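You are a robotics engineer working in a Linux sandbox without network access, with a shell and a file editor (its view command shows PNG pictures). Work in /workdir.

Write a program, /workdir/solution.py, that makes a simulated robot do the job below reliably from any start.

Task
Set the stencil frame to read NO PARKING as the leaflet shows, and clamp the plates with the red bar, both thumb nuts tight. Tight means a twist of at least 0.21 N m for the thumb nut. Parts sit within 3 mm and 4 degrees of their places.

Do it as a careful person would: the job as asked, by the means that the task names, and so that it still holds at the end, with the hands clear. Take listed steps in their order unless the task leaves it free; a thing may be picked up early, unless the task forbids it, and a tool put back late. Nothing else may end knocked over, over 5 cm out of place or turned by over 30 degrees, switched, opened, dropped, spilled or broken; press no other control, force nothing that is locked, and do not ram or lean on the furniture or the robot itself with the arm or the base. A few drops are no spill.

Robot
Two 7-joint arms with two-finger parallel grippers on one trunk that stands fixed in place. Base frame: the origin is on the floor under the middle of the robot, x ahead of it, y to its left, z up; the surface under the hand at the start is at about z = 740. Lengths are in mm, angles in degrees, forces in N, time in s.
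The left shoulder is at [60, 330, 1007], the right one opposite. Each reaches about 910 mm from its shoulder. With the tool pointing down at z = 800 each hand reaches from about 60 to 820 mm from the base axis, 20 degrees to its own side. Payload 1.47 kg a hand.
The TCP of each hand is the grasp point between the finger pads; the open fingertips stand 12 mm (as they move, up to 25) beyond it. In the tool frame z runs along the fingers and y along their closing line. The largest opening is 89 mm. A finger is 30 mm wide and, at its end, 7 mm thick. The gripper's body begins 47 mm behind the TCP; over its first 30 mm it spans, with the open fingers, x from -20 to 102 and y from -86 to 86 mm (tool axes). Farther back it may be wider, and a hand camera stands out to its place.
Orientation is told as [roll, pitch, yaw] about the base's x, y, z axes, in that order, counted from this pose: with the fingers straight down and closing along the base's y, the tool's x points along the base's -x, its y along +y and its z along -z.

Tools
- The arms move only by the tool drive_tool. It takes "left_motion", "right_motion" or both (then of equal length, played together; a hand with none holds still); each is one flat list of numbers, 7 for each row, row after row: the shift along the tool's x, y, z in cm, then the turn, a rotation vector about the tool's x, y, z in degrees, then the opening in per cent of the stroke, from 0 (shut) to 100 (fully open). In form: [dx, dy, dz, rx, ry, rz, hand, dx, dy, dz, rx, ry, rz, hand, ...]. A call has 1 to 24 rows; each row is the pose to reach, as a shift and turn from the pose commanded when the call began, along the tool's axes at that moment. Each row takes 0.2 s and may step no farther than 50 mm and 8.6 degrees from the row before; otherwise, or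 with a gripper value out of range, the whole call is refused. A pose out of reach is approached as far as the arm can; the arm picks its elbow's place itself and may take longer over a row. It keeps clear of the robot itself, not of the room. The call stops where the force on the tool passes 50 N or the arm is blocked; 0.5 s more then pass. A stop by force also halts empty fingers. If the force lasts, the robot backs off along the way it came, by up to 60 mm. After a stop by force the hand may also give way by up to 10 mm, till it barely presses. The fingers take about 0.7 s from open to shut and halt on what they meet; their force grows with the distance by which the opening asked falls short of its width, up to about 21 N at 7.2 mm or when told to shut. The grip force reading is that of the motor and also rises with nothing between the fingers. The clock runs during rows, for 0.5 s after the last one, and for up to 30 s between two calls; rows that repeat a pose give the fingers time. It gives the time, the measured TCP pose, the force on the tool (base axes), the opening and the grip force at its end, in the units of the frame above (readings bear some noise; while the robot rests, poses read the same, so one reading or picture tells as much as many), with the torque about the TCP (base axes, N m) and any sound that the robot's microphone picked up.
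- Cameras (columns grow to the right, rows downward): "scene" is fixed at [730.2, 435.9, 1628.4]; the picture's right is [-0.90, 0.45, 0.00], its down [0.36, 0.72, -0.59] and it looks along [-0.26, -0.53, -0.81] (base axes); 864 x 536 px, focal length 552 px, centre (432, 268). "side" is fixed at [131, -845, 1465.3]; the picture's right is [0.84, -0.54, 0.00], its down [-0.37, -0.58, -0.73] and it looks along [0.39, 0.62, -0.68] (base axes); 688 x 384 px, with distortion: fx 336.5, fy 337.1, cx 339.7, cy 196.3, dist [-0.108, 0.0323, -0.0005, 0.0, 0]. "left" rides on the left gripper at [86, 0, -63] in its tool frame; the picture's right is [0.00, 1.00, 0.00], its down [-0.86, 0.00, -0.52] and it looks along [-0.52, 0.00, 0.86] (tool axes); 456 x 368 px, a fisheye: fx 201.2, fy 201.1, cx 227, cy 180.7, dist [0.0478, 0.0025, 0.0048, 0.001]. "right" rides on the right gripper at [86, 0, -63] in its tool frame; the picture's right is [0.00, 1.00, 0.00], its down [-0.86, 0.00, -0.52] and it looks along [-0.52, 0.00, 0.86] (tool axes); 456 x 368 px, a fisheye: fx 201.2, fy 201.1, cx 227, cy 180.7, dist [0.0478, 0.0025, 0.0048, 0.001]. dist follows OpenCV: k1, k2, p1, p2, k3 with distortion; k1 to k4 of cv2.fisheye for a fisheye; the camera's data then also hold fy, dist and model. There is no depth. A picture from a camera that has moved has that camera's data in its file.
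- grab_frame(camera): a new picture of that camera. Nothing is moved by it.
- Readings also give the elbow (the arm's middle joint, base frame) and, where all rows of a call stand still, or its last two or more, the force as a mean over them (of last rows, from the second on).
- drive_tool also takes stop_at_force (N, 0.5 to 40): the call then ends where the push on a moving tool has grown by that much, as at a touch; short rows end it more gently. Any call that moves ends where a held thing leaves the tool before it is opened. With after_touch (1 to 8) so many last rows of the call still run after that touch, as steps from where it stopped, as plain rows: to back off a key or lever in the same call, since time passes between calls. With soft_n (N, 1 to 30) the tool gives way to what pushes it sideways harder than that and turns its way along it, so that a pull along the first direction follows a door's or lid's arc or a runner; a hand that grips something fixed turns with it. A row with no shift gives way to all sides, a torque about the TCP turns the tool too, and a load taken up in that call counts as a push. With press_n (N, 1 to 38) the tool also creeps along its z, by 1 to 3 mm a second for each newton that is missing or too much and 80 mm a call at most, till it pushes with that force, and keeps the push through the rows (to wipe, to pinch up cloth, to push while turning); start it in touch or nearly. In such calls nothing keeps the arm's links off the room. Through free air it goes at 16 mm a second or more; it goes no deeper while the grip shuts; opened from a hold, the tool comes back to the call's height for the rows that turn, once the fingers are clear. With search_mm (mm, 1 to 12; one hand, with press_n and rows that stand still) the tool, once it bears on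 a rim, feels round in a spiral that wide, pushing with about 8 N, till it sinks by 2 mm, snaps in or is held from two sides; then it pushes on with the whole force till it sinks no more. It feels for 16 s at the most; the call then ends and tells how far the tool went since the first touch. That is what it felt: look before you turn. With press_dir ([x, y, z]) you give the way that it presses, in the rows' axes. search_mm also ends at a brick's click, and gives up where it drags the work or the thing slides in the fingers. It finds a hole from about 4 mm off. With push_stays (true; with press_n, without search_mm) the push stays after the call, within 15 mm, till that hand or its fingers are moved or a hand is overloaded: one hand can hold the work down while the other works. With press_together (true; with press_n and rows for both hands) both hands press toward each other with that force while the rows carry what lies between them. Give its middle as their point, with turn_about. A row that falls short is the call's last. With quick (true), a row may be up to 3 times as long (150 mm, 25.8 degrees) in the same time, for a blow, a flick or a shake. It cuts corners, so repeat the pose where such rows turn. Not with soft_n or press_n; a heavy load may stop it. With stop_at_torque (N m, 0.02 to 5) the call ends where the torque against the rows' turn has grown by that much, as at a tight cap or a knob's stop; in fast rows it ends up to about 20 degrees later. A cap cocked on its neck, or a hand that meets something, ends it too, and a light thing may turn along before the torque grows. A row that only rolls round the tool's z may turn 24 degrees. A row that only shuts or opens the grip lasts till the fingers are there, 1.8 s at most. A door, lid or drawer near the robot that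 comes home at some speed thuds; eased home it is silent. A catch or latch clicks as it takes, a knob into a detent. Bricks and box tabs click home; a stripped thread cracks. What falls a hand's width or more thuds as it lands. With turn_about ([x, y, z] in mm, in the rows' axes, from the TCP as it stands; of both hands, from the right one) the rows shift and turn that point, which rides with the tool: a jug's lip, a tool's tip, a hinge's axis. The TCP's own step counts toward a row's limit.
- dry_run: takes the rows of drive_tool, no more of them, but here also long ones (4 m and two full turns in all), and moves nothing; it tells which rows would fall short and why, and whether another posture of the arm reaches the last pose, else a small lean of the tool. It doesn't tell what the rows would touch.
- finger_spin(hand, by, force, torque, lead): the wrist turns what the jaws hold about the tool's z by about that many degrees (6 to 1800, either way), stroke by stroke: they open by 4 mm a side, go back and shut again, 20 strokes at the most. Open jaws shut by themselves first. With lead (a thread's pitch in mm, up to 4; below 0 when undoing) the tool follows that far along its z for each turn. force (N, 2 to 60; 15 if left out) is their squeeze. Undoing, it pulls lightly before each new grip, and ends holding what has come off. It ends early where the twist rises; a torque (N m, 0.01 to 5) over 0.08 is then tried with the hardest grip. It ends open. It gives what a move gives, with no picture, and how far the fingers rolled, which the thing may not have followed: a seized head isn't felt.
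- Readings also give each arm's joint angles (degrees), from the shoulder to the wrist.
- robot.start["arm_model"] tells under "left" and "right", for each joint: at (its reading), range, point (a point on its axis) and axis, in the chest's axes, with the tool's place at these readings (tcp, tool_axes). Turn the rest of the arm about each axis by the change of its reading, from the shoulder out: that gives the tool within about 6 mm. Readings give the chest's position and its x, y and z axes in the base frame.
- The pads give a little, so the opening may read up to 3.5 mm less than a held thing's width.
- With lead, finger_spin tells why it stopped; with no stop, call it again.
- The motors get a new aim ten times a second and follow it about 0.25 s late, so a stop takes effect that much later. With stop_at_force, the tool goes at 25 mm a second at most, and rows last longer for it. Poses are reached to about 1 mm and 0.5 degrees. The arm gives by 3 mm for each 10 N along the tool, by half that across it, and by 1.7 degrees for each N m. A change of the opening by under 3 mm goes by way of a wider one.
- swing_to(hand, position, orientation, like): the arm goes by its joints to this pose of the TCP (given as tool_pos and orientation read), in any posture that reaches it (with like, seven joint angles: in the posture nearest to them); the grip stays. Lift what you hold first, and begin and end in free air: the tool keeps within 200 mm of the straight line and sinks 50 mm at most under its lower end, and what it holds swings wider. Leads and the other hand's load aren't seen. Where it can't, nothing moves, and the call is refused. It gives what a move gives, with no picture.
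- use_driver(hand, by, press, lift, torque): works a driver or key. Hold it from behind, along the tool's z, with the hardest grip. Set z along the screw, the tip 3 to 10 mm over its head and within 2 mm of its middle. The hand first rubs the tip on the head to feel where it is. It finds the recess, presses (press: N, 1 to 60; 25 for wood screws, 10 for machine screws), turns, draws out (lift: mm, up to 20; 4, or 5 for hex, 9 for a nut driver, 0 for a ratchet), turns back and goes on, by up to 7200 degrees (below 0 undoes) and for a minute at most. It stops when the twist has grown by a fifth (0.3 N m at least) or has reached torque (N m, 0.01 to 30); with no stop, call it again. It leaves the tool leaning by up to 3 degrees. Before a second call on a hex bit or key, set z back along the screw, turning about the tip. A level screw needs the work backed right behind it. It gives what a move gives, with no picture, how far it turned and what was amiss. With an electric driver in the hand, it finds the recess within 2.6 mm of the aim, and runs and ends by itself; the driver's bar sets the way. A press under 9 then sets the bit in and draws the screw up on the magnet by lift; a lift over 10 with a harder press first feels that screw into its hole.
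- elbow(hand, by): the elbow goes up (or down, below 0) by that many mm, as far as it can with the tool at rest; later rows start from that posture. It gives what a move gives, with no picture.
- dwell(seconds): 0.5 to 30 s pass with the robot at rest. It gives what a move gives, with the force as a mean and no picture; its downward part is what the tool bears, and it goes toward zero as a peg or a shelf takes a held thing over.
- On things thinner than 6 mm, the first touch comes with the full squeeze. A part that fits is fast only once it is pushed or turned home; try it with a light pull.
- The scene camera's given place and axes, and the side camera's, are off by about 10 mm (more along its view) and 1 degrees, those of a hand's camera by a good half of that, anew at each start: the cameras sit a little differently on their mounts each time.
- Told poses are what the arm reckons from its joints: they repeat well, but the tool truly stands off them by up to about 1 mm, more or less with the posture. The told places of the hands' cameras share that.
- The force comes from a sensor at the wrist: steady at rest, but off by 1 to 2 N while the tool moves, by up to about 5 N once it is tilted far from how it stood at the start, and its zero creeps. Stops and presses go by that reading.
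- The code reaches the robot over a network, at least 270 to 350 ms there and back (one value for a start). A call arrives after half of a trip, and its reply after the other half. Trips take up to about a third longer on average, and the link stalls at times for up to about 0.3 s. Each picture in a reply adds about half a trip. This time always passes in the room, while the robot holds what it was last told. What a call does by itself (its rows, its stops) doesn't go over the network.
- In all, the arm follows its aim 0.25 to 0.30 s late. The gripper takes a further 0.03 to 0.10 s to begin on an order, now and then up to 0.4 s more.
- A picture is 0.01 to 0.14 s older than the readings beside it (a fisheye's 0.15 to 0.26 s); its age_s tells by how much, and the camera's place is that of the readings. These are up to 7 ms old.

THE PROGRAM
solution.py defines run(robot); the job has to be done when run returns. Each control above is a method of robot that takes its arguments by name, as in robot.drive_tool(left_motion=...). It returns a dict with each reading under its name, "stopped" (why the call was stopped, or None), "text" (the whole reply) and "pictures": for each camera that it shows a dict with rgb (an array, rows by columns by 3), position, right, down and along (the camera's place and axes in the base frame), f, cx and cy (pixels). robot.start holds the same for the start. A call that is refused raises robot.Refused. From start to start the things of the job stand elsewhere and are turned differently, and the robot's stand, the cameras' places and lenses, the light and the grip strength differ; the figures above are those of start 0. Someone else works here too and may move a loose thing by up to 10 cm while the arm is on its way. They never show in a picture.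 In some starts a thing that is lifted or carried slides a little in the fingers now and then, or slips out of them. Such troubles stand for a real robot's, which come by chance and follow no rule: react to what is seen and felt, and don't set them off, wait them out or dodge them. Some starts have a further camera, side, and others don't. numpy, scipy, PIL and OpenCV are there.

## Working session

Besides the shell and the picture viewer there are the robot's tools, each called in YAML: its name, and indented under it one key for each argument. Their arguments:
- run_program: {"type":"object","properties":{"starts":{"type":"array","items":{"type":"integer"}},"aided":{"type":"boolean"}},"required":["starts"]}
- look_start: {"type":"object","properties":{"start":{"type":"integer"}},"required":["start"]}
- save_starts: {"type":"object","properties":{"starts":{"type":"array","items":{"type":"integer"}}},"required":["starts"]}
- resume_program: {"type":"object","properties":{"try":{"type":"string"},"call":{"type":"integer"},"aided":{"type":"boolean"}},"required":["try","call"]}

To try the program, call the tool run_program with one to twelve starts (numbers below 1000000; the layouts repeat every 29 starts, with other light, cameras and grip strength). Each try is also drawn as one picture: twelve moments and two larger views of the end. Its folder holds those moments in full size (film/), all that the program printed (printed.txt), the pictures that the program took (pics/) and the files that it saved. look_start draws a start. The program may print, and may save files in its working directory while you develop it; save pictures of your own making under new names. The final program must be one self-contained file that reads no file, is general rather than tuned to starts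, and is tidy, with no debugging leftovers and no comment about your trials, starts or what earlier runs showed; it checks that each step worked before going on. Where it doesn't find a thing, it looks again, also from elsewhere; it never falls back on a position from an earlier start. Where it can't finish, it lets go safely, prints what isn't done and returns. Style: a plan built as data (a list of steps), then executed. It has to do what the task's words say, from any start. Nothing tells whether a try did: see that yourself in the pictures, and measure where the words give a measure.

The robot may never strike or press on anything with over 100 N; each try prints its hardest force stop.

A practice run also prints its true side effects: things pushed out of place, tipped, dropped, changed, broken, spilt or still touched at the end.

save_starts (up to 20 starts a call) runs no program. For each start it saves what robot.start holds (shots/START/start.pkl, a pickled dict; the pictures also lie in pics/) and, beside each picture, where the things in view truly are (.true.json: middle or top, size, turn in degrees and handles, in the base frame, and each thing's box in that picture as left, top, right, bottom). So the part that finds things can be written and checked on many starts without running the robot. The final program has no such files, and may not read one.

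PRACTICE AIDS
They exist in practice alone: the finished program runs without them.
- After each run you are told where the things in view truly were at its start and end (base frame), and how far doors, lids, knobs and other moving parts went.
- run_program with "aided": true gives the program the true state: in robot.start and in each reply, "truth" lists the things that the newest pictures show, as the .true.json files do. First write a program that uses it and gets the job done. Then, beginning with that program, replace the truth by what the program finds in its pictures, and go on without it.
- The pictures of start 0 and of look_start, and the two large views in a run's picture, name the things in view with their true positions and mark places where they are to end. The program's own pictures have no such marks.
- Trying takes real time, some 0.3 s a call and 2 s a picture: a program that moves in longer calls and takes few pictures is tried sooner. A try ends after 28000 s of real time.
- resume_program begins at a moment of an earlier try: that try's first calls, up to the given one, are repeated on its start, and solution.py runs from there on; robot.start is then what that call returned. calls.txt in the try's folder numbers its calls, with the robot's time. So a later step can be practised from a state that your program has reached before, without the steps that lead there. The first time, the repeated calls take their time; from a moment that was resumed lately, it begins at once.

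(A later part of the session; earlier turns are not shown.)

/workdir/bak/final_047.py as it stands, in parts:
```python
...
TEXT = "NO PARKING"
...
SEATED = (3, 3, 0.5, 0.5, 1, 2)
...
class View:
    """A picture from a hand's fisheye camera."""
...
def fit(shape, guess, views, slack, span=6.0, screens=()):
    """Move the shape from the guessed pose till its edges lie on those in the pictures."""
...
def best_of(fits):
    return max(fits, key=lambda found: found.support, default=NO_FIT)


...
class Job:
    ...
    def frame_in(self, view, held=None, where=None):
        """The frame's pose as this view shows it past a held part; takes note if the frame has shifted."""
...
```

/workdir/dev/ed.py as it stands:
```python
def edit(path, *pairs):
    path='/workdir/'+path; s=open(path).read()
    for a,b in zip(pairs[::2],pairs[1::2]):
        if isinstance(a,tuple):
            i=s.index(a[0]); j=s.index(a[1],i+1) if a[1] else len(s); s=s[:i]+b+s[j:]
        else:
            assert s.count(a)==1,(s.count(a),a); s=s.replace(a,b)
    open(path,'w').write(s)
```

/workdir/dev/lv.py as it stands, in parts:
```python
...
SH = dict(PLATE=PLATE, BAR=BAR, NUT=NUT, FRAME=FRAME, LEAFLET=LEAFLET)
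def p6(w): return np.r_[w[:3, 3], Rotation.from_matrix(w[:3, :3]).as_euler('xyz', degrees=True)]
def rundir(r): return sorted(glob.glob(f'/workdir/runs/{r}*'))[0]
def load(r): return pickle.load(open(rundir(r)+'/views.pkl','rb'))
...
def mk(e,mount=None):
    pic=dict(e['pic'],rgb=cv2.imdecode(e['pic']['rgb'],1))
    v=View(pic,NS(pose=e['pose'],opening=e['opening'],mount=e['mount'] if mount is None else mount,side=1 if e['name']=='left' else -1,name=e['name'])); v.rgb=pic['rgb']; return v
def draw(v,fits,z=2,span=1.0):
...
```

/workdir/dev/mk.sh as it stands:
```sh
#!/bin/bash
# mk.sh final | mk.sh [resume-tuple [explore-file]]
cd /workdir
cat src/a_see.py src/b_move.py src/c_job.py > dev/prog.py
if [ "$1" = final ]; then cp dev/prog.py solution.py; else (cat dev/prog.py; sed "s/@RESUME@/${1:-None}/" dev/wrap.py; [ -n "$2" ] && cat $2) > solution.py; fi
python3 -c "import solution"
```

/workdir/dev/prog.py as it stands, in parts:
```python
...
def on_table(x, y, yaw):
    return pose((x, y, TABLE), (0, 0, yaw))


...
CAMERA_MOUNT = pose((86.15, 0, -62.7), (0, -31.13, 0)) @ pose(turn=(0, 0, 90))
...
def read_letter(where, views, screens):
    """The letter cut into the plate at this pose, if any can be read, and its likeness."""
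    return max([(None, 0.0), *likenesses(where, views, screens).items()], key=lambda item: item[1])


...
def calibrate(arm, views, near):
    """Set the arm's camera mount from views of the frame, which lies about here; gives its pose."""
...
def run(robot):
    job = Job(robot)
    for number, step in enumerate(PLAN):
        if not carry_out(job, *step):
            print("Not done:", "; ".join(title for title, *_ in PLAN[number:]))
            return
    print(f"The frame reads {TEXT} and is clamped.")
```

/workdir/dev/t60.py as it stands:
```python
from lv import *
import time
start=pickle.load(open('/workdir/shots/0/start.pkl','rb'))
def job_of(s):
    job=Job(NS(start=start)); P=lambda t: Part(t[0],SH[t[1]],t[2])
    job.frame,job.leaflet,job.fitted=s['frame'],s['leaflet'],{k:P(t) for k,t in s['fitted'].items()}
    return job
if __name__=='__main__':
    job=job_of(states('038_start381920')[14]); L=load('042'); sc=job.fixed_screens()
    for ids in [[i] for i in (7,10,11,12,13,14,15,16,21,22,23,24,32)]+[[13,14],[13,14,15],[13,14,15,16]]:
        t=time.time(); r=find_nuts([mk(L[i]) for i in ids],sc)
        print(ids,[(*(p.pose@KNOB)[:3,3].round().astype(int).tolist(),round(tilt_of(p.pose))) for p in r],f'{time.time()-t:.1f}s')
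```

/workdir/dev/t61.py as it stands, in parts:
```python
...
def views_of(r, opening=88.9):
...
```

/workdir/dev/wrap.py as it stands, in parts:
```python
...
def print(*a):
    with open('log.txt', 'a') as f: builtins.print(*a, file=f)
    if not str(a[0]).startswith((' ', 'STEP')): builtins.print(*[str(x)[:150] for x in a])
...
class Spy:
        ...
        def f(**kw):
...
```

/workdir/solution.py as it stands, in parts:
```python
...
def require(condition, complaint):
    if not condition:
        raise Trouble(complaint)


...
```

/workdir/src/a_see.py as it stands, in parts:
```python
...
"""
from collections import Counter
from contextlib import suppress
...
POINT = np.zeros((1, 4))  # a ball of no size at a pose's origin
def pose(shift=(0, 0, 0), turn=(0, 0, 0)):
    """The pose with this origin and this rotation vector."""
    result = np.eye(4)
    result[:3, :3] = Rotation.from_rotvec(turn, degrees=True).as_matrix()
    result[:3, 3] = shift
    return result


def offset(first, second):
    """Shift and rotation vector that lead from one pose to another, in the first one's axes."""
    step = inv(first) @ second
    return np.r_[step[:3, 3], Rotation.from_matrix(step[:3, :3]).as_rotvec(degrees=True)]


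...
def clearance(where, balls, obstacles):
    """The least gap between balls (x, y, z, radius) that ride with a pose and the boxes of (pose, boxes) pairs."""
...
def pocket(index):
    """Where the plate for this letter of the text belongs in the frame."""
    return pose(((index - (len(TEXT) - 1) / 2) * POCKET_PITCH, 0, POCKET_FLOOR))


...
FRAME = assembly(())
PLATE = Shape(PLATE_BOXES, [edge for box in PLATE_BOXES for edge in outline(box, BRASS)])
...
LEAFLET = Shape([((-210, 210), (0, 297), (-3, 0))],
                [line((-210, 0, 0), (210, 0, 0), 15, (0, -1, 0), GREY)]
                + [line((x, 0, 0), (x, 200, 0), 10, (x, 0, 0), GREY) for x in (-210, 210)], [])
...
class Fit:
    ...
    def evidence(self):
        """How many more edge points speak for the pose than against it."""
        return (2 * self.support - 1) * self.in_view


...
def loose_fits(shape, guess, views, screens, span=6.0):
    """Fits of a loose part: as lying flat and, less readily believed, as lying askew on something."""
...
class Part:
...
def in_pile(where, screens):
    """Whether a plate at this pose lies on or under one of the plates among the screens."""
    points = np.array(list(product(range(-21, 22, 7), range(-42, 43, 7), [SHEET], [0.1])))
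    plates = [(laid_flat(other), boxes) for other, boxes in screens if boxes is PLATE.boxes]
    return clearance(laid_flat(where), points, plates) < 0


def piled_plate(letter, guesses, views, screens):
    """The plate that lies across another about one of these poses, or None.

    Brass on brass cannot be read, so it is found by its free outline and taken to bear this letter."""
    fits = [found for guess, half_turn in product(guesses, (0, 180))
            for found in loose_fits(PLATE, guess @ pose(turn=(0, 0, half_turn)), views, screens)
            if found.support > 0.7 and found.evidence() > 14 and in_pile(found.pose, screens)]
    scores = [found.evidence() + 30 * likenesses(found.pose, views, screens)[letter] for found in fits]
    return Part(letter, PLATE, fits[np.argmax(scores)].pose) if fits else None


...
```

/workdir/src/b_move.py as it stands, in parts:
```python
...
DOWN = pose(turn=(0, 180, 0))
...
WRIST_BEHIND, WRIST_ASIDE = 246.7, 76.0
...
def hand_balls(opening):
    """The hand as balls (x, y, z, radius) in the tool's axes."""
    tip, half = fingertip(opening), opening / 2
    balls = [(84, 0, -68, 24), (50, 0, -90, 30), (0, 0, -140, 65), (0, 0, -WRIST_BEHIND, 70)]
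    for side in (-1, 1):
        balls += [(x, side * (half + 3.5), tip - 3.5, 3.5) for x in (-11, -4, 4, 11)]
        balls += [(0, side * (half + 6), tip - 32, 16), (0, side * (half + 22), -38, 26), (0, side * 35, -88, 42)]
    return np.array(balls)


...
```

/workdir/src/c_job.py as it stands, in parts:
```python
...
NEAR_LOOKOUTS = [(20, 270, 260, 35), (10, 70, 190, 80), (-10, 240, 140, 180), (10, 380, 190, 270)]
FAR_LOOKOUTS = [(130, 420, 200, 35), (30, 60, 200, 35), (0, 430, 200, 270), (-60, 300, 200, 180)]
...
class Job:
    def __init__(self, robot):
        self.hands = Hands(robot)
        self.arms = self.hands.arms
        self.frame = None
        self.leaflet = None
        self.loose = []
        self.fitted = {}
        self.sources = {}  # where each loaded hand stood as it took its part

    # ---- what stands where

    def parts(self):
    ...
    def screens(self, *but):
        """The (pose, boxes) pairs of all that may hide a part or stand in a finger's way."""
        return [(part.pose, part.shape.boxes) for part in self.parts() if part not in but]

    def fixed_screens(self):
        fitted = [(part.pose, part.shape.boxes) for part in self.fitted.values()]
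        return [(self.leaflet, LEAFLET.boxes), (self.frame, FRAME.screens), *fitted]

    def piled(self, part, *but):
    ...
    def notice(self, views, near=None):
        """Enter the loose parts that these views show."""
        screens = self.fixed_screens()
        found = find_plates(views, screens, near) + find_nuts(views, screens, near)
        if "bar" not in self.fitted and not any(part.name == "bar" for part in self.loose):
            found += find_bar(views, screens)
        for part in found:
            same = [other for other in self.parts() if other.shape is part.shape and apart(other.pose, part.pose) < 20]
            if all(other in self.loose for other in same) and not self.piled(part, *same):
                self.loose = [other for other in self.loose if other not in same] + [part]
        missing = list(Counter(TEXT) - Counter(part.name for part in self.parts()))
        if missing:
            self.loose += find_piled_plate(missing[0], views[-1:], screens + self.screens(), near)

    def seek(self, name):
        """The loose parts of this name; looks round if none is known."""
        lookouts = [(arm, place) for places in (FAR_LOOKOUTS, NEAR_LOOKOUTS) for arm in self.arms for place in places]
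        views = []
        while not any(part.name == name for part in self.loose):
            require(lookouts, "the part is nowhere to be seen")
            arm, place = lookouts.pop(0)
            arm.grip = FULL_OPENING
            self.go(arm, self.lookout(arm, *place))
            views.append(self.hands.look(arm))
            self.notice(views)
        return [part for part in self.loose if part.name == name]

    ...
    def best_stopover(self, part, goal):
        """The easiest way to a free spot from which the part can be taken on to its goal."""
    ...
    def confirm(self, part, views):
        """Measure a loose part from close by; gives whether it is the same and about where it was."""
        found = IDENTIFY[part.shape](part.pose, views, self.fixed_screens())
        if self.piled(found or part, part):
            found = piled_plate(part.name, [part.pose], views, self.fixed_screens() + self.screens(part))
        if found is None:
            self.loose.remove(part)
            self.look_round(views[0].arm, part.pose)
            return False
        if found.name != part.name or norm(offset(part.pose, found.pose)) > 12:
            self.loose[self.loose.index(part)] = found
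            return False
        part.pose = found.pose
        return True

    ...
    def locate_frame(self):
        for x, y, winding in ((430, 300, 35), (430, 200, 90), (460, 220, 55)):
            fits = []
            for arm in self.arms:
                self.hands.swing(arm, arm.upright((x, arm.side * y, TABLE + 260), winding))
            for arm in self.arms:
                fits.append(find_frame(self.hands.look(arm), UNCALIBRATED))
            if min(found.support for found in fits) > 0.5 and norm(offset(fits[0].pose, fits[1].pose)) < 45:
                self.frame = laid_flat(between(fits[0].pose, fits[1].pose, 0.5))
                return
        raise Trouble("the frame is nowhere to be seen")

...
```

View /workdir/v/a.png

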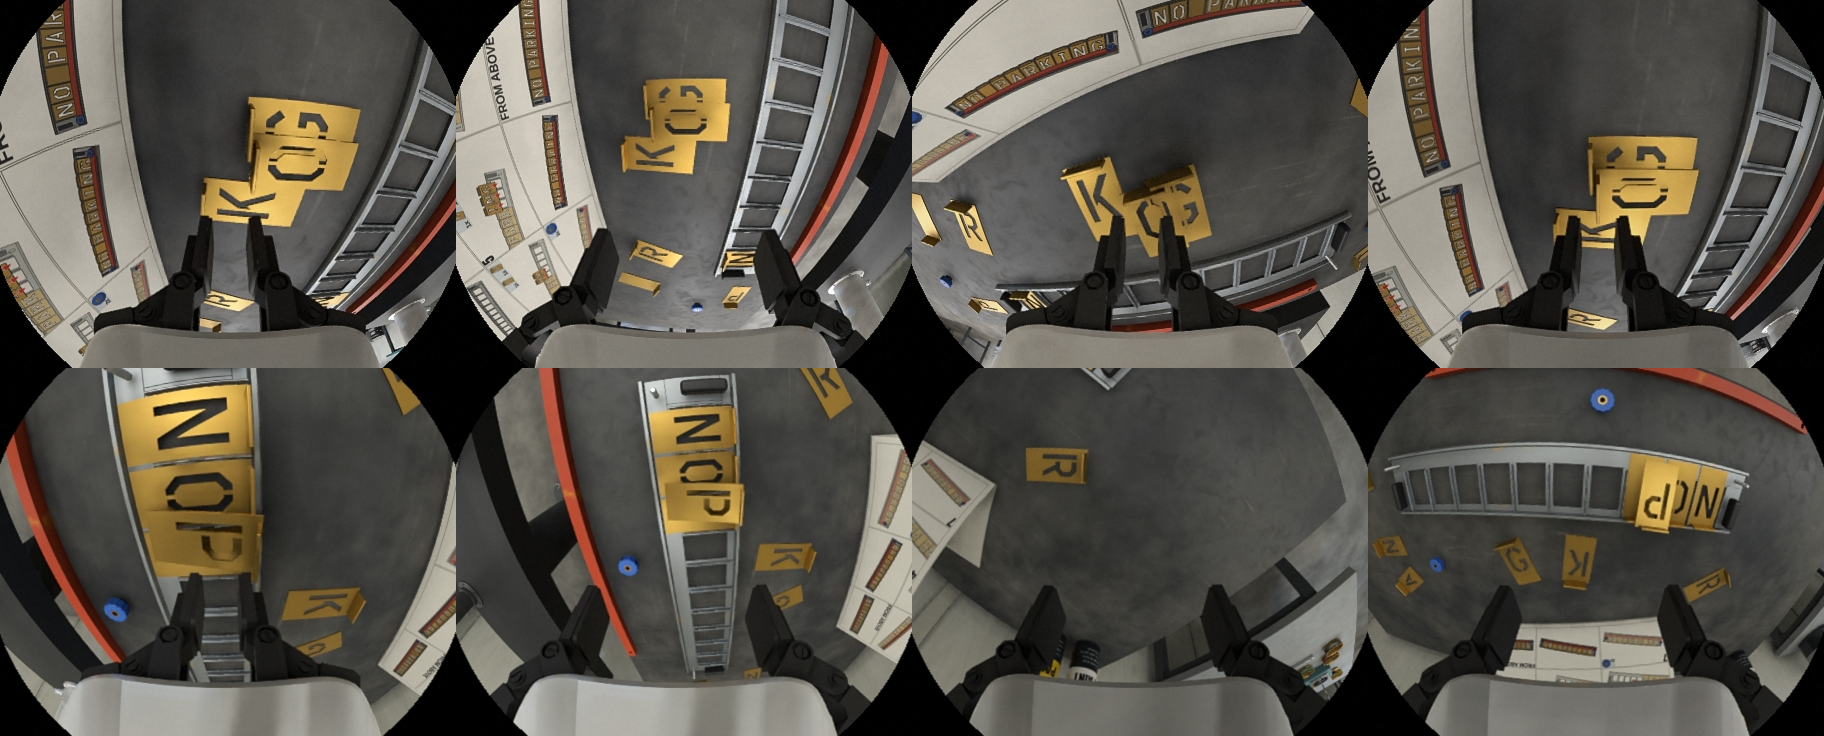

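```bash
cd /workdir/dev; python3 - <<'E'
from ed import edit
edit('src/a_see.py','''    fits = [found for guess, half_turn in product(guesses, (0, 180))
            for found in loose_fits(PLATE, guess @ pose(turn=(0, 0, half_turn)), views, screens)
            if found.support > 0.7 and found.evidence() > 14 and in_pile(found.pose, screens)]
''','''    fits = []
    for guess, half_turn in product(guesses, (0, 180)):
        nearby = [screen for screen in screens if clearance(guess, POINT, [screen]) < 75]
        fits += [found for found in loose_fits(PLATE, guess @ pose(turn=(0, 0, half_turn)), views, nearby)
                 if found.support > 0.7 and found.evidence() > 14 and in_pile(found.pose, nearby)]
''')
edit('src/b_move.py','''(0, 0, -WRIST_BEHIND, 70)]
    for side in (-1, 1):
        balls += [(x, side * (half + 3.5), tip - 3.5, 3.5) for x in (-11, -4, 4, 11)]
''','''(0, 0, -WRIST_BEHIND, 70)]
    balls += [(x, side * (half + 3.5), tip - 3.5, 3.5) for x in (-11, -4, 4, 11) for side in (-1, 0, 1)]
    for side in (-1, 1):
''','''"""The hand as balls (x, y, z, radius) in the tool's axes."""''','''"""The hand, with the room between its fingertips, as balls (x, y, z, radius) in the tool's axes."""''')
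edit('src/c_job.py','''    def fixed_screens(self):
        fitted = [(part.pose, part.shape.boxes) for part in self.fitted.values()]
        return [(self.leaflet, LEAFLET.boxes), (self.frame, FRAME.screens), *fitted]
''','''    def all_screens(self, *but):
        return [(self.leaflet, LEAFLET.boxes), (self.frame, FRAME.screens), *self.screens(*but)]

    def fixed_screens(self):
        return self.all_screens(*self.loose)
''','screens + self.screens(), near)','self.all_screens(), near)','self.fixed_screens() + self.screens(part))','self.all_screens(part))')
E
cd ..; dev/mk.sh final; cd dev; cat > t67.py <<'E'
from t60 import *
import cProfile,pstats
r='048_start29009'; s=pickle.load(open(rundir(r)+'/drops.pkl','rb'))[3]; L=load(r)
job=job_of(s); job.loose=[Part(t[0],SH[t[1]],t[2]) for t in s['loose'] if t[0]!='O']
g=[p for p in job.loose if p.name=='G'][0]
t=time.time(); job.notice([mk(L[22])],g.pose); print(time.time()-t,[(p.name,p6(p.pose)) for p in job.loose if p.name in 'OGK'])
o=[p for p in job.loose if p.name=='O'][0]
t=time.time(); c,a,gr,st=job.best_stopover(o,job.frame@pocket(1)); print(time.time()-t,c,a.name,gr.kind,offset(o.pose,g.pose))
r='048_start29008'; s=pickle.load(open(rundir(r)+'/drops.pkl','rb'))[5]; L=load(r)
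job=job_of(s); job.loose=[Part(t[0],SH[t[1]],t[2]) for t in s['loose'] if t[0]!='P']
print(len(L),''.join(e['who'][0] for e in L[48:]))
for n in (52,54,58):
    t=time.time(); job.notice([mk(e) for e in L[51:n+1]]); print(n,round(time.time()-t,1),[(p.name,p6(p.pose)) for p in job.loose if p.name in 'P']); job.loose=[p for p in job.loose if p.name!='P']
E
timeout 120 python3 t67.py
```

```text
3.6639046669006348 [('K', array([634.67,   4.23, 739.96,   0.01,  -0.01, -87.5 ])), ('G', array([610.09, -71.15, 740.07,  -0.01,  -0.  , -81.57])), ('O', array([600.54, -44.33, 740.02,  -0.01,   0.  , -82.82]))]
12.774606943130493 39.97599581358901 left ((0, 43.5, 8), 0) [27.73  5.41 -0.02 -0.01 -0.02  0.9 ]
116 pplssssssspplssssssspplssssssspplssssssspplssssssspplssssssspplssppl
52 8.3 []
54 8.8 []
58 16.5 []
```

```bash
cd /workdir/dev; ps aux --sort=-%cpu | head -4 | cut -c1-150; python3 - <<'E'
from ed import edit
edit('src/b_move.py','for side in (-1, 0, 1)]','for side in (-1, -0.3, 0.3, 1)]')
E
cd ..; dev/mk.sh final; cd dev; cat > t68.py <<'E'
from t60 import *
r='048_start29008'; s=pickle.load(open(rundir(r)+'/drops.pkl','rb'))[5]; L=load(r)
job=job_of(s); job.loose=[Part(t[0],SH[t[1]],t[2]) for t in s['loose'] if t[0]!='P']
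g=pose((491,161,752),(0,0,-91)); print(p6(L[59]['pose']@DOWN))
for ids in ((48,49),(50,),(58,59)):
    vs=[mk(L[i]) for i in ids]
    print(ids,[(round(f.support,2),f.in_view,p6(f.pose),read_letter(f.pose,vs,job.fixed_screens())) for f in loose_fits(PLATE,g,vs,job.fixed_screens())])
import cProfile,pstats
cProfile.run('job.notice([mk(e) for e in L[51:53]])','/tmp/p'); pstats.Stats('/tmp/p').sort_stats('cumtime').print_stats(14)
E
timeout 120 python3 t68.py | sed 's/np.float64//g' | cut -c1-330 | grep -v '^$'
```

```text
USER       PID %CPU %MEM    VSZ   RSS TTY      STAT START   TIME COMMAND
root      6007  0.4  0.0      0     0 ?        I    Dec23   4:11 [kdamond.0]
root         1  0.4  0.3  67484 14368 ?        S<Ll Dec23   5:15 /process_api --firecracker-init --addr 0.0.0.0:2024 --max-ws-buffer-size 32768 --bloc
[573.2  55.  817.4  -0.1  -0.   85.1]
(48, 49) [((0.63), 19, array([491.94, 166.86, 751.99,   0.  ,  -0.  , -92.07]), ('A', (0.17079060655907308))), ((0.87), 29, array([494.05, 160.97, 755.45,  11.12,   0.72, -91.4 ]), ('P', (0.8773668438232827))), ((0.87), 29, array([494.06, 161.05, 755.37,  11.1 ,   1.35, -91.3 ]), ('P', (0.8730102518899064)))]
(50,) [((0.78), 18, array([493.43, 163.37, 752.  ,  -0.  ,  -0.  , -91.22]), ('O', (0.2284378128758329))), ((0.78), 17, array([490.51, 165.44, 760.59,  -4.04,  -3.82, -92.31]), ('O', (0.23687810514026733))), ((0.78), 16, array([493.2 , 163.56, 751.9 ,  -2.45,  -5.43, -92.84]), ('O', (0.17202482909767497)))]
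(58, 59) [(0.0, 0, array([491., 161., 752.,   0.,   0., -91.]), (None, 0.0)), (-0.1, 0, array([491., 161., 752.,   0.,   0., -91.]), (None, 0.0)), (-0.1, 0, array([491., 161., 752.,   0.,   0., -91.]), (None, 0.0))]
Thu Dec 24 11:07:09 2026    /tmp/p
         2909326 function calls (2909270 primitive calls) in 8.510 seconds
   Ordered by: cumulative time
   List reduced from 309 to 14 due to restriction <14>
   ncalls  tottime  percall  cumtime  percall filename:lineno(function)
        1    0.000    0.000    8.509    8.509 {built-in method builtins.exec}
        1    0.000    0.000    8.509    8.509 <string>:1(<module>)
        1    0.001    0.001    8.487    8.487 /workdir/dev/prog.py:1161(notice)
       60    0.001    0.000    6.932    0.116 /workdir/dev/prog.py:543(loose_fits)
      378    0.024    0.000    6.923    0.018 /workdir/dev/prog.py:402(fit)
        1    0.000    0.000    6.694    6.694 /workdir/dev/prog.py:687(find_plates)
        2    0.000    0.000    6.210    3.105 /workdir/dev/prog.py:673(parts_at)
       22    0.000    0.000    6.174    0.281 {built-in method builtins.next}
       45    0.000    0.000    6.173    0.137 /workdir/dev/prog.py:677(<genexpr>)
       21    0.001    0.000    6.138    0.292 /workdir/dev/prog.py:612(identify_plate)
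     1794    0.852    0.000    6.122    0.003 /workdir/dev/prog.py:316(match_edges)
      508    0.002    0.000    5.814    0.011 {built-in method builtins.max}
      108    0.000    0.000    5.813    0.054 /workdir/dev/prog.py:414(best_of)
      424    0.001    0.000    5.778    0.014 /workdir/dev/prog.py:547(<genexpr>)
```

```bash
cd /workdir/dev; python3 - <<'E'
from ed import edit
edit('src/c_job.py','''        lookouts = [(arm, place) for places in (FAR_LOOKOUTS, NEAR_LOOKOUTS) for arm in self.arms for place in places]
        views = []
''','''        views = []
''','''            require(lookouts, "the part is nowhere to be seen")
            arm, place = lookouts.pop(0)
''','''            require(len(views) < len(self.tour), "the part is nowhere to be seen")
            arm, place = self.tour[0]
            self.tour.rotate(-1)
''','''        self.sources = {}  # where each loaded hand stood as it took its part
''','''        self.sources = {}  # where each loaded hand stood as it took its part
        self.tour = deque((arm, place) for places in (FAR_LOOKOUTS, NEAR_LOOKOUTS)
                          for arm, place in product(self.arms, places))
''')
edit('src/a_see.py','import Counter','import Counter, deque')
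E
cd ..; dev/mk.sh final; awk 'length>120' solution.py; cp solution.py bak/final_049.py; cp -r src bak/src_049; diff bak/final_047.py solution.py | grep '^>' | cut -c3-; cd dev; timeout 60 python3 t67.py | head -2
```

```text
from collections import Counter, deque
                for beside in (1.5, -3):
                    keep &= ~rays_hit(placed(step, eye), placed(step, point + beside * across), boxes, np.inf)
def likenesses(where, views, screens):
    """How like each letter's stencil the plate at this pose looks, up to 1."""
        return dict.fromkeys(STENCILS, 0.0)
    return likeness


def read_letter(where, views, screens):
    """The letter cut into the plate at this pose, if any can be read, and its likeness."""
    return max([(None, 0.0), *likenesses(where, views, screens).items()], key=lambda item: item[1])
    return [flat] + [replace(found, support=found.support - 0.1) for found in askew
def in_pile(where, screens):
    """Whether a plate at this pose lies on or under one of the plates among the screens."""
    points = np.array(list(product(range(-21, 22, 7), range(-42, 43, 7), [SHEET], [0.1])))
    plates = [(laid_flat(other), boxes) for other, boxes in screens if boxes is PLATE.boxes]
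    return clearance(laid_flat(where), points, plates) < 0


def piled_plate(letter, guesses, views, screens):
    """The plate that lies across another about one of these poses, or None.

    Brass on brass cannot be read, so it is found by its free outline and taken to bear this letter."""
    fits = []
    for guess, half_turn in product(guesses, (0, 180)):
        nearby = [screen for screen in screens if clearance(guess, POINT, [screen]) < 75]
        fits += [found for found in loose_fits(PLATE, guess @ pose(turn=(0, 0, half_turn)), views, nearby)
                 if found.support > 0.7 and found.evidence() > 14 and in_pile(found.pose, nearby)]
    scores = [found.evidence() + 30 * likenesses(found.pose, views, screens)[letter] for found in fits]
    return Part(letter, PLATE, fits[np.argmax(scores)].pose) if fits else None


    """The bar that lies about here, or None. Only its ends and holes tell how far along."""
    guesses = [guess @ pose((shift, 0, 0)) for shift in range(-70, 71, 10)]
    found = max((found for start in guesses for found in loose_fits(BAR, start, views, screens)), key=Fit.evidence)
PLATE_PATTERN = [((-32, 32), (-54, 54), -1), ((-23.5, 23.5), (-45, 45), 1), ((-15, 15), (-30, 30), 0)]


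    return parts_at(top.search(brass, PLATE_PATTERN, range(0, 180, 6), 20, 44), PLATE, 35, views, screens)


def find_piled_plate(letter, views, screens, near=None):
    top = TopView(0, near, 250)
    brass, shown = top.lay(views, lambda view: view.share(BRASS), screens)
    guesses = top.search(np.where(shown, brass, 0.3), PLATE_PATTERN, range(0, 180, 6), 8, 8)
    found = piled_plate(letter, [guess for guess in guesses if in_pile(guess, screens)], views, screens)
    return [found] if found else []
    """The hand, with the room between its fingertips, as balls (x, y, z, radius) in the tool's axes."""
    balls += [(x, side * (half + 3.5), tip - 3.5, 3.5) for x in (-11, -4, 4, 11) for side in (-1, -0.3, 0.3, 1)]
        self.tour = deque((arm, place) for places in (FAR_LOOKOUTS, NEAR_LOOKOUTS)
                          for arm, place in product(self.arms, places))
    def parts(self):
        return [*self.loose, *self.fitted.values()]

        return [(part.pose, part.shape.boxes) for part in self.parts() if part not in but]

    def all_screens(self, *but):
        return [(self.leaflet, LEAFLET.boxes), (self.frame, FRAME.screens), *self.screens(*but)]
        return self.all_screens(*self.loose)

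    def piled(self, part, *but):
        return part.shape is PLATE and in_pile(part.pose, self.screens(part, *but))
        """Whether the part lies flat on the table, clear of the frame and of other plates."""
        return (norm(offset(flat, part.pose)) < 2 and clearance(flat, rim, [(self.frame, FRAME.boxes)]) > 0
                and not self.piled(part))
            same = [other for other in self.parts() if other.shape is part.shape and apart(other.pose, part.pose) < 20]
            if all(other in self.loose for other in same) and not self.piled(part, *same):
                self.loose = [other for other in self.loose if other not in same] + [part]
        missing = list(Counter(TEXT) - Counter(part.name for part in self.parts()))
        if missing:
            self.loose += find_piled_plate(missing[0], views[-1:], self.all_screens(), near)
            require(len(views) < len(self.tour), "the part is nowhere to be seen")
            arm, place = self.tour[0]
            self.tour.rotate(-1)
        if self.piled(found or part, part):
            found = piled_plate(part.name, [part.pose], views, self.all_screens(part))
        """Pick a part up in a grasp that suits its goal; one that lies badly goes to a free spot first."""
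        if cost > 30 or self.piled(part):
            if detour + 15 < cost or self.piled(part):
3.030381202697754 [('K', array([634.67,   4.23, 739.96,   0.01,  -0.01, -87.5 ])), ('G', array([610.09, -71.15, 740.07,  -0.01,  -0.  , -81.57])), ('O', array([600.54, -44.33, 740.02,  -0.01,   0.  , -82.82]))]
11.167635440826416 72.8389621046367 left ((-19, 43.5, 8), 0) [27.73  5.41 -0.02 -0.01 -0.02  0.9 ]
```

run_program:
  starts: [87000,87005,87018,87023]

```text
start 87000: the program ran to its end; ended at 1257 s after 665 calls; force stops 0; side effects: none; picture: runs/049_start87000/film.png
truly, at the start (base frame, mm): stencil frame middle [388.0, -145.0, 758.0], turned -92.0 degrees; letter n plate middle [511.0, 211.0, 750.0], turned 176.0 degrees; letter o plate middle [514.0, -256.0, 750.0], turned -91.0 degrees; blank plate middle [732.0, 123.0, 750.0], turned 80.0 degrees; letter p plate middle [354.0, 286.0, 750.0], turned -20.0 degrees; letter a plate middle [571.0, -357.0, 750.0], turned -94.0 degrees; letter r plate middle [589.0, 58.0, 750.0], turned 21.0 degrees; letter k plate middle [563.0, -85.0, 750.0], turned -85.0 degrees; letter i plate middle [392.0, -566.0, 750.0], turned -48.0 degrees; letter n plate middle [651.0, -470.0, 750.0], turned -1.0 degrees; letter g plate middle [521.0, -169.0, 750.0], turned 78.0 degrees; clamp bar middle [287.0, -134.0, 748.0], turned -92.0 degrees; thumb nut middle [234.0, 31.0, 749.0], turned 154.0 degrees; thumb nut middle [499.0, -520.0, 749.0], turned -150.0 degrees; leaflet middle [781.0, -164.0, 873.0], turned -80.0 degrees
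truly, at the end (base frame, mm): stencil frame middle [388.0, -145.0, 758.0], turned -92.0 degrees; letter n plate middle [397.0, 85.0, 755.0], turned -92.0 degrees; letter o plate middle [394.0, 33.0, 755.0], turned -92.0 degrees; blank plate middle [393.0, -17.0, 755.0], turned -92.0 degrees; letter p plate middle [391.0, -68.0, 755.0], turned -92.0 degrees; letter a plate middle [389.0, -120.0, 755.0], turned -92.0 degrees; letter r plate middle [387.0, -171.0, 755.0], turned -92.0 degrees; letter k plate middle [386.0, -222.0, 755.0], turned -92.0 degrees; letter i plate middle [384.0, -272.0, 755.0], turned -92.0 degrees; letter n plate middle [382.0, -324.0, 755.0], turned -92.0 degrees; letter g plate middle [380.0, -375.0, 755.0], turned -92.0 degrees; clamp bar middle [287.0, -134.0, 748.0], turned -92.0 degrees; thumb nut middle [234.0, 31.0, 749.0], turned 154.0 degrees; thumb nut middle [499.0, -520.0, 749.0], turned -150.0 degrees
check the text: a plate is amiss
check the text: a plate is amiss
check the text: a plate is amiss
check the text: a plate is amiss
check the text: a plate is amiss
check the text: a plate is amiss
check the text: a plate is amiss
check the text: a plate is amiss
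check the text: the move was stopped: stopped in row 1 (right hand): the held thing left the tool; the commanded pose is now the measured one
check the text: a plate is amiss
check the text: a plate is amiss
check the text: a plate is amiss
check the text: a plate is amiss
check the text: a plate is amiss
check the text: a plate is amiss
check the text: a plate is amiss
check the text: a plate is amiss
check the text: a plate is amiss
check the text: a plate is amiss
check the text: a plate is amiss
Not done: check the text; lay the bar over the studs; set the first nut on its stud; run the first nut down; set the second nut on its stud; run the second nut down; tighten the first nut; tighten the second nut; check that the first nut is still tight; check that the second nut is still tight; take the hands away

start 87005: the program ran to its end; ended at 868 s after 275 calls; force stops 0; side effects: none; picture: runs/049_start87005/film.png
truly, at the start (base frame, mm): stencil frame middle [560.0, -144.0, 758.0], turned -89.0 degrees; letter n plate middle [716.0, 148.0, 750.0], turned 73.0 degrees; letter o plate middle [725.0, -298.0, 750.0], turned -75.0 degrees; blank plate middle [699.0, 25.0, 750.0], turned -61.0 degrees; letter p plate middle [576.0, 263.0, 750.0], turned 35.0 degrees; letter a plate middle [716.0, -400.0, 750.0], turned -73.0 degrees; letter r plate middle [701.0, 261.0, 750.0], turned 166.0 degrees; letter k plate middle [721.0, -86.0, 750.0], turned -100.0 degrees; letter i plate middle [621.0, -548.0, 750.0], turned -122.0 degrees; letter n plate middle [816.0, -427.0, 750.0], turned 164.0 degrees; letter g plate middle [727.0, -200.0, 750.0], turned -101.0 degrees; clamp bar middle [444.0, -77.0, 748.0], turned -89.0 degrees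; thumb nut middle [498.0, 222.0, 749.0], turned 156.0 degrees; thumb nut middle [396.0, -284.0, 749.0], turned 75.0 degrees
truly, at the end (base frame, mm): stencil frame middle [559.0, -144.0, 758.0], turned -89.0 degrees; letter n plate middle [556.0, 85.0, 755.0], turned -89.0 degrees; letter o plate middle [557.0, 35.0, 755.0], turned -89.0 degrees; blank plate middle [558.0, -17.0, 755.0], turned -89.0 degrees; letter p plate middle [558.0, -68.0, 755.0], turned -89.0 degrees; letter a plate middle [558.0, -119.0, 755.0], turned -89.0 degrees; letter r plate middle [560.0, -170.0, 755.0], turned -90.0 degrees; letter k plate middle [560.0, -221.0, 755.0], turned -89.0 degrees; letter i plate middle [561.0, -271.0, 755.0], turned -89.0 degrees; letter n plate middle [561.0, -322.0, 755.0], turned -89.0 degrees; letter g plate middle [563.0, -373.0, 755.0], turned -89.0 degrees; clamp bar middle [525.0, -145.0, 755.0], turned -89.0 degrees; thumb nut middle [521.0, 126.0, 772.0], turned 61.0 degrees; thumb nut middle [529.0, -416.0, 772.0], turned -13.0 degrees
The frame reads NO PARKING and is clamped.

start 87018: the program ran to its end; ended at 914 s after 282 calls; force stops 0; side effects: none; picture: runs/049_start87018/film.png
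truly, at the start (base frame, mm): stencil frame middle [447.0, -143.0, 758.0], turned -88.0 degrees; letter n plate middle [645.0, 248.0, 750.0], turned 88.0 degrees; letter o plate middle [589.0, -319.0, 750.0], turned 124.0 degrees; blank plate middle [589.0, 81.0, 750.0], turned 54.0 degrees; letter p plate middle [510.0, 212.0, 750.0], turned -87.0 degrees; letter a plate middle [575.0, -470.0, 750.0], turned -137.0 degrees; letter r plate middle [447.0, 314.0, 750.0], turned 130.0 degrees; letter k plate middle [592.0, -30.0, 750.0], turned -72.0 degrees; letter i plate middle [448.0, -536.0, 750.0], turned 29.0 degrees; letter n plate middle [584.0, -609.0, 750.0], turned 35.0 degrees; letter g plate middle [651.0, -185.0, 750.0], turned -12.0 degrees; clamp bar middle [345.0, -93.0, 748.0], turned -91.0 degrees; thumb nut middle [296.0, 86.0, 749.0], turned -178.0 degrees; thumb nut middle [351.0, -455.0, 749.0], turned -160.0 degrees
truly, at the end (base frame, mm): stencil frame middle [445.0, -142.0, 758.0], turned -88.0 degrees; letter n plate middle [437.0, 87.0, 755.0], turned -88.0 degrees; letter o plate middle [439.0, 36.0, 755.0], turned -88.0 degrees; blank plate middle [441.0, -15.0, 755.0], turned -88.0 degrees; letter p plate middle [443.0, -65.0, 755.0], turned -88.0 degrees; letter a plate middle [445.0, -116.0, 755.0], turned -88.0 degrees; letter r plate middle [447.0, -168.0, 755.0], turned -88.0 degrees; letter k plate middle [449.0, -218.0, 755.0], turned -88.0 degrees; letter i plate middle [451.0, -270.0, 755.0], turned -88.0 degrees; letter n plate middle [452.0, -321.0, 755.0], turned -88.0 degrees; letter g plate middle [454.0, -371.0, 755.0], turned -88.0 degrees; clamp bar middle [411.0, -145.0, 755.0], turned -88.0 degrees; thumb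 nut middle [402.0, 127.0, 772.0], turned 100.0 degrees; thumb nut middle [421.0, -414.0, 772.0], turned 169.0 degrees
The frame reads NO PARKING and is clamped.

start 87023: the program ran to its end; ended at 939 s after 304 calls; force stops 0; side effects: none; picture: runs/049_start87023/film.png
truly, at the start (base frame, mm): stencil frame middle [395.0, -73.0, 758.0], turned -93.0 degrees; letter n plate middle [512.0, 311.0, 750.0], turned -4.0 degrees; letter o plate middle [543.0, -232.0, 750.0], turned -90.0 degrees; blank plate middle [547.0, 58.0, 750.0], turned -101.0 degrees; letter p plate middle [387.0, 314.0, 750.0], turned 161.0 degrees; letter a plate middle [600.0, -310.0, 750.0], turned -81.0 degrees; letter r plate middle [666.0, 207.0, 750.0], turned -161.0 degrees; letter k plate middle [560.0, -35.0, 750.0], turned -102.0 degrees; letter i plate middle [565.0, -406.0, 750.0], turned 41.0 degrees; letter n plate middle [424.0, -512.0, 750.0], turned 137.0 degrees; letter g plate middle [529.0, -144.0, 750.0], turned 8.0 degrees; clamp bar middle [289.0, -57.0, 748.0], turned -89.0 degrees; thumb nut middle [289.0, 331.0, 749.0], turned -5.0 degrees; thumb nut middle [321.0, -477.0, 749.0], turned 73.0 degrees; leaflet middle [793.0, -113.0, 873.0], turned -83.0 degrees
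truly, at the end (base frame, mm): stencil frame middle [395.0, -73.0, 758.0], turned -93.0 degrees; letter n plate middle [408.0, 156.0, 755.0], turned -93.0 degrees; letter o plate middle [405.0, 105.0, 755.0], turned -93.0 degrees; blank plate middle [402.0, 54.0, 755.0], turned -93.0 degrees; letter p plate middle [399.0, 4.0, 755.0], turned -93.0 degrees; letter a plate middle [396.0, -47.0, 755.0], turned -93.0 degrees; letter r plate middle [394.0, -98.0, 755.0], turned -93.0 degrees; letter k plate middle [391.0, -149.0, 755.0], turned -93.0 degrees; letter i plate middle [389.0, -200.0, 755.0], turned -93.0 degrees; letter n plate middle [386.0, -251.0, 755.0], turned -93.0 degrees; letter g plate middle [383.0, -301.0, 755.0], turned -93.0 degrees; clamp bar middle [362.0, -71.0, 755.0], turned -93.0 degrees; thumb nut middle [375.0, 200.0, 772.0], turned 54.0 degrees; thumb nut middle [347.0, -341.0, 772.0], turned 33.0 degrees
set plate 8, 'I': the fingers closed on nothing
set plate 8, 'I': the part does not lie where it was seen
set plate 8, 'I': the move was stopped: stopped in row 9 (right hand): the held thing left the tool; the commanded pose is now the measured one
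set plate 8, 'I': the part does not lie where it was seen
set plate 8, 'I': the move was stopped: stopped in row 10 (right hand): the held thing left the tool; the commanded pose is now the measured one
set plate 8, 'I': the part does not lie where it was seen
The frame reads NO PARKING and is clamped.
```

```bash
cd /workdir/dev; ls -l --time-style=full-iso ../runs/049*/printed.txt | cut -c38-; cat > t69.py <<'E'
from t61 import *
import importlib.util,time
r='049_start87000'; L=views_of(r); f0=(388,-145,-92.1)
def cal(a):
    vs=[mk(e) for e in L[a:a+4]]; arm=vs[0].arm
    for v in vs: v.arm=arm
    fd=calibrate(arm,vs,on_table(*f0)); print(fd.support,p6(fd.pose),offset(CAMERA_MOUNT,arm.mount)); return arm.mount
mounts=Pool(2).map(cal,(2,6))
for e in L: e['mount']=mounts[e['name']=='right']
pickle.dump(L,open(rundir(r)+'/views.pkl','wb'))
for i,e in enumerate(L[38:62],38): print(i,e['n'],e['name'],p6(e['pose']@DOWN)[[0,1,2,5]])
E
timeout 100 python3 t69.py
```

```text
-24 11:39:21.346082696 +0000 ../runs/049_start87000/printed.txt
-24 11:34:26.282070251 +0000 ../runs/049_start87005/printed.txt
-24 11:35:53.558248207 +0000 ../runs/049_start87018/printed.txt
-24 11:35:53.795361157 +0000 ../runs/049_start87023/printed.txt
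0.9040178571428571 [ 388.91 -144.7   740.      0.      0.    -92.1 ] [ 0.18  3.51  3.42 -0.    0.63 -0.09]
0.8383349467570184 [ 387.52 -145.67  740.      0.      0.    -92.04] [-1.64  4.68 -2.55  0.07 -0.35  0.17]
38 182 right [ 425.3  -323.89  824.75   88.  ]
39 185 right [ 314.98 -219.16  853.95  178.23]
40 187 right [ 311.32 -321.27  854.42 -177.97]
41 190 right [ 479.69 -159.8   818.44 -101.53]
42 196 right [ 423.54 -375.08  821.86   88.09]
43 202 right [ 424.49 -374.86  824.26   87.83]
44 205 right [ 315.62 -219.45  854.56  178.39]
45 208 right [ 311.74 -320.48  855.07 -178.19]
46 212 left [324.82  34.81 855.02 176.82]
47 214 left [321.9  -67.03 854.49 178.36]
48 218 right [ 315.37 -219.18  854.78  178.57]
49 220 right [ 311.33 -320.87  854.08 -178.25]
50 222 right [ 430.85 -171.14  832.53 -162.29]
51 224 right [ 430.26 -172.09  821.77  -92.15]
52 230 right [ 429.11 -216.21  823.13  -91.66]
53 236 right [ 431.13 -171.23  828.8   -91.71]
54 239 left [325.22  35.09 853.56 177.07]
55 241 left [322.57 -67.16 853.29 178.62]
56 245 right [ 315.01 -218.88  854.95  178.58]
57 247 right [ 311.44 -320.48  855.08 -178.08]
58 249 right [ 430.49 -171.68  832.02 -162.11]
59 251 right [ 430.61 -172.13  822.45  -92.3 ]
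60 257 right [ 429.21 -216.42  822.35  -92.03]
61 263 right [ 430.95 -170.97  823.49  -92.07]
```

```bash
cd /workdir/dev; cat > t70.py <<'E'
from t60 import *
import importlib.util, prog
sp=importlib.util.spec_from_file_location('old','/workdir/bak/final_047.py'); old=importlib.util.module_from_spec(sp); sys.modules['old']=old; sp.loader.exec_module(old)
new_me=View.match_edges
L=load('049_start87000'); job=Job(NS(start=start)); job.leaflet=on_table(760,-164,-80)@pose((0,0,2),(62,0,0))
for ids in ((48,49),(56,57),(39,40)):
  for nm,me in (('new',new_me),('old',old.View.match_edges)):
    View.match_edges=me
    job.frame=on_table(388,-145.2,-92.07); job.fitted={i:Part(TEXT[i],PLATE,job.frame@pocket(i)) for i in range(10 if ids[0]>40 else 9)}
    vs=[mk(L[i]) for i in ids]; fs=[job.frame_in(v) for v in vs]
    for v,f in zip(vs,fs): v.tool=job.frame@inv(f)@v.tool
    out=[]
    for i in range(5,len(job.fitted)):
        p=job.fitted.pop(i); sc=job.fixed_screens()
        f=best_of(fit(PLATE,p.pose@pose((0,4*s,3*abs(s)),(4*s,0,0)),vs,SEATED,3,sc) for s in (0,1,-1)); l=read_letter(f.pose,vs,sc)
        out.append(f"{TEXT[i]} {f.support:.2f}/{f.in_view} {offset(p.pose,f.pose)[:2]} {l[0]}{l[1]:.2f}"); job.fitted[i]=p
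        if i==5 and nm=='new' and ids[0]==48: cv2.imwrite('/workdir/v/a.png',np.hstack([draw(v,[(PLATE,f.pose,sc)],2) for v in vs]))
    print(ids,nm,' | '.join(out))
E
timeout 100 python3 t70.py
```

```text
(48, 49) new R 0.77/84 [ 0.38 -1.39] P0.52 | K 0.79/103 [0.15 0.49] K0.88 | I 0.89/119 [-0.59  0.12] I0.93 | N 1.00/112 [-0.04  0.06] N0.98 | G 0.99/98 [0.26 0.57] G0.97
(48, 49) old R 0.77/84 [ 0.38 -1.39] P0.52 | K 0.79/103 [0.15 0.49] K0.88 | I 0.89/119 [-0.59  0.12] I0.93 | N 1.00/112 [-0.04  0.06] N0.98 | G 0.99/98 [0.26 0.57] G0.97
(56, 57) new R 0.80/84 [ 0.23 -1.57] P0.61 | K 0.77/103 [0.15 0.44] K0.88 | I 0.87/119 [-0.52  0.11] I0.92 | N 0.98/112 [0.07 0.01] N0.97 | G 1.00/104 [0.14 0.56] G0.98
(56, 57) old R 0.80/84 [ 0.23 -1.57] P0.61 | K 0.77/103 [0.15 0.44] K0.88 | I 0.87/119 [-0.52  0.11] I0.92 | N 0.98/112 [0.07 0.01] N0.97 | G 1.00/104 [0.14 0.56] G0.98
(39, 40) new R 0.78/83 [ 0.21 -1.4 ] P0.55 | K 0.79/102 [0.13 0.46] K0.89 | I 0.88/120 [-0.27  0.21] I0.93 | N 0.97/108 [0.56 0.06] N0.97
(39, 40) old R 0.78/83 [ 0.21 -1.4 ] P0.55 | K 0.79/102 [0.13 0.46] K0.89 | I 0.88/120 [-0.27  0.21] I0.93 | N 0.97/108 [0.56 0.06] N0.97
```

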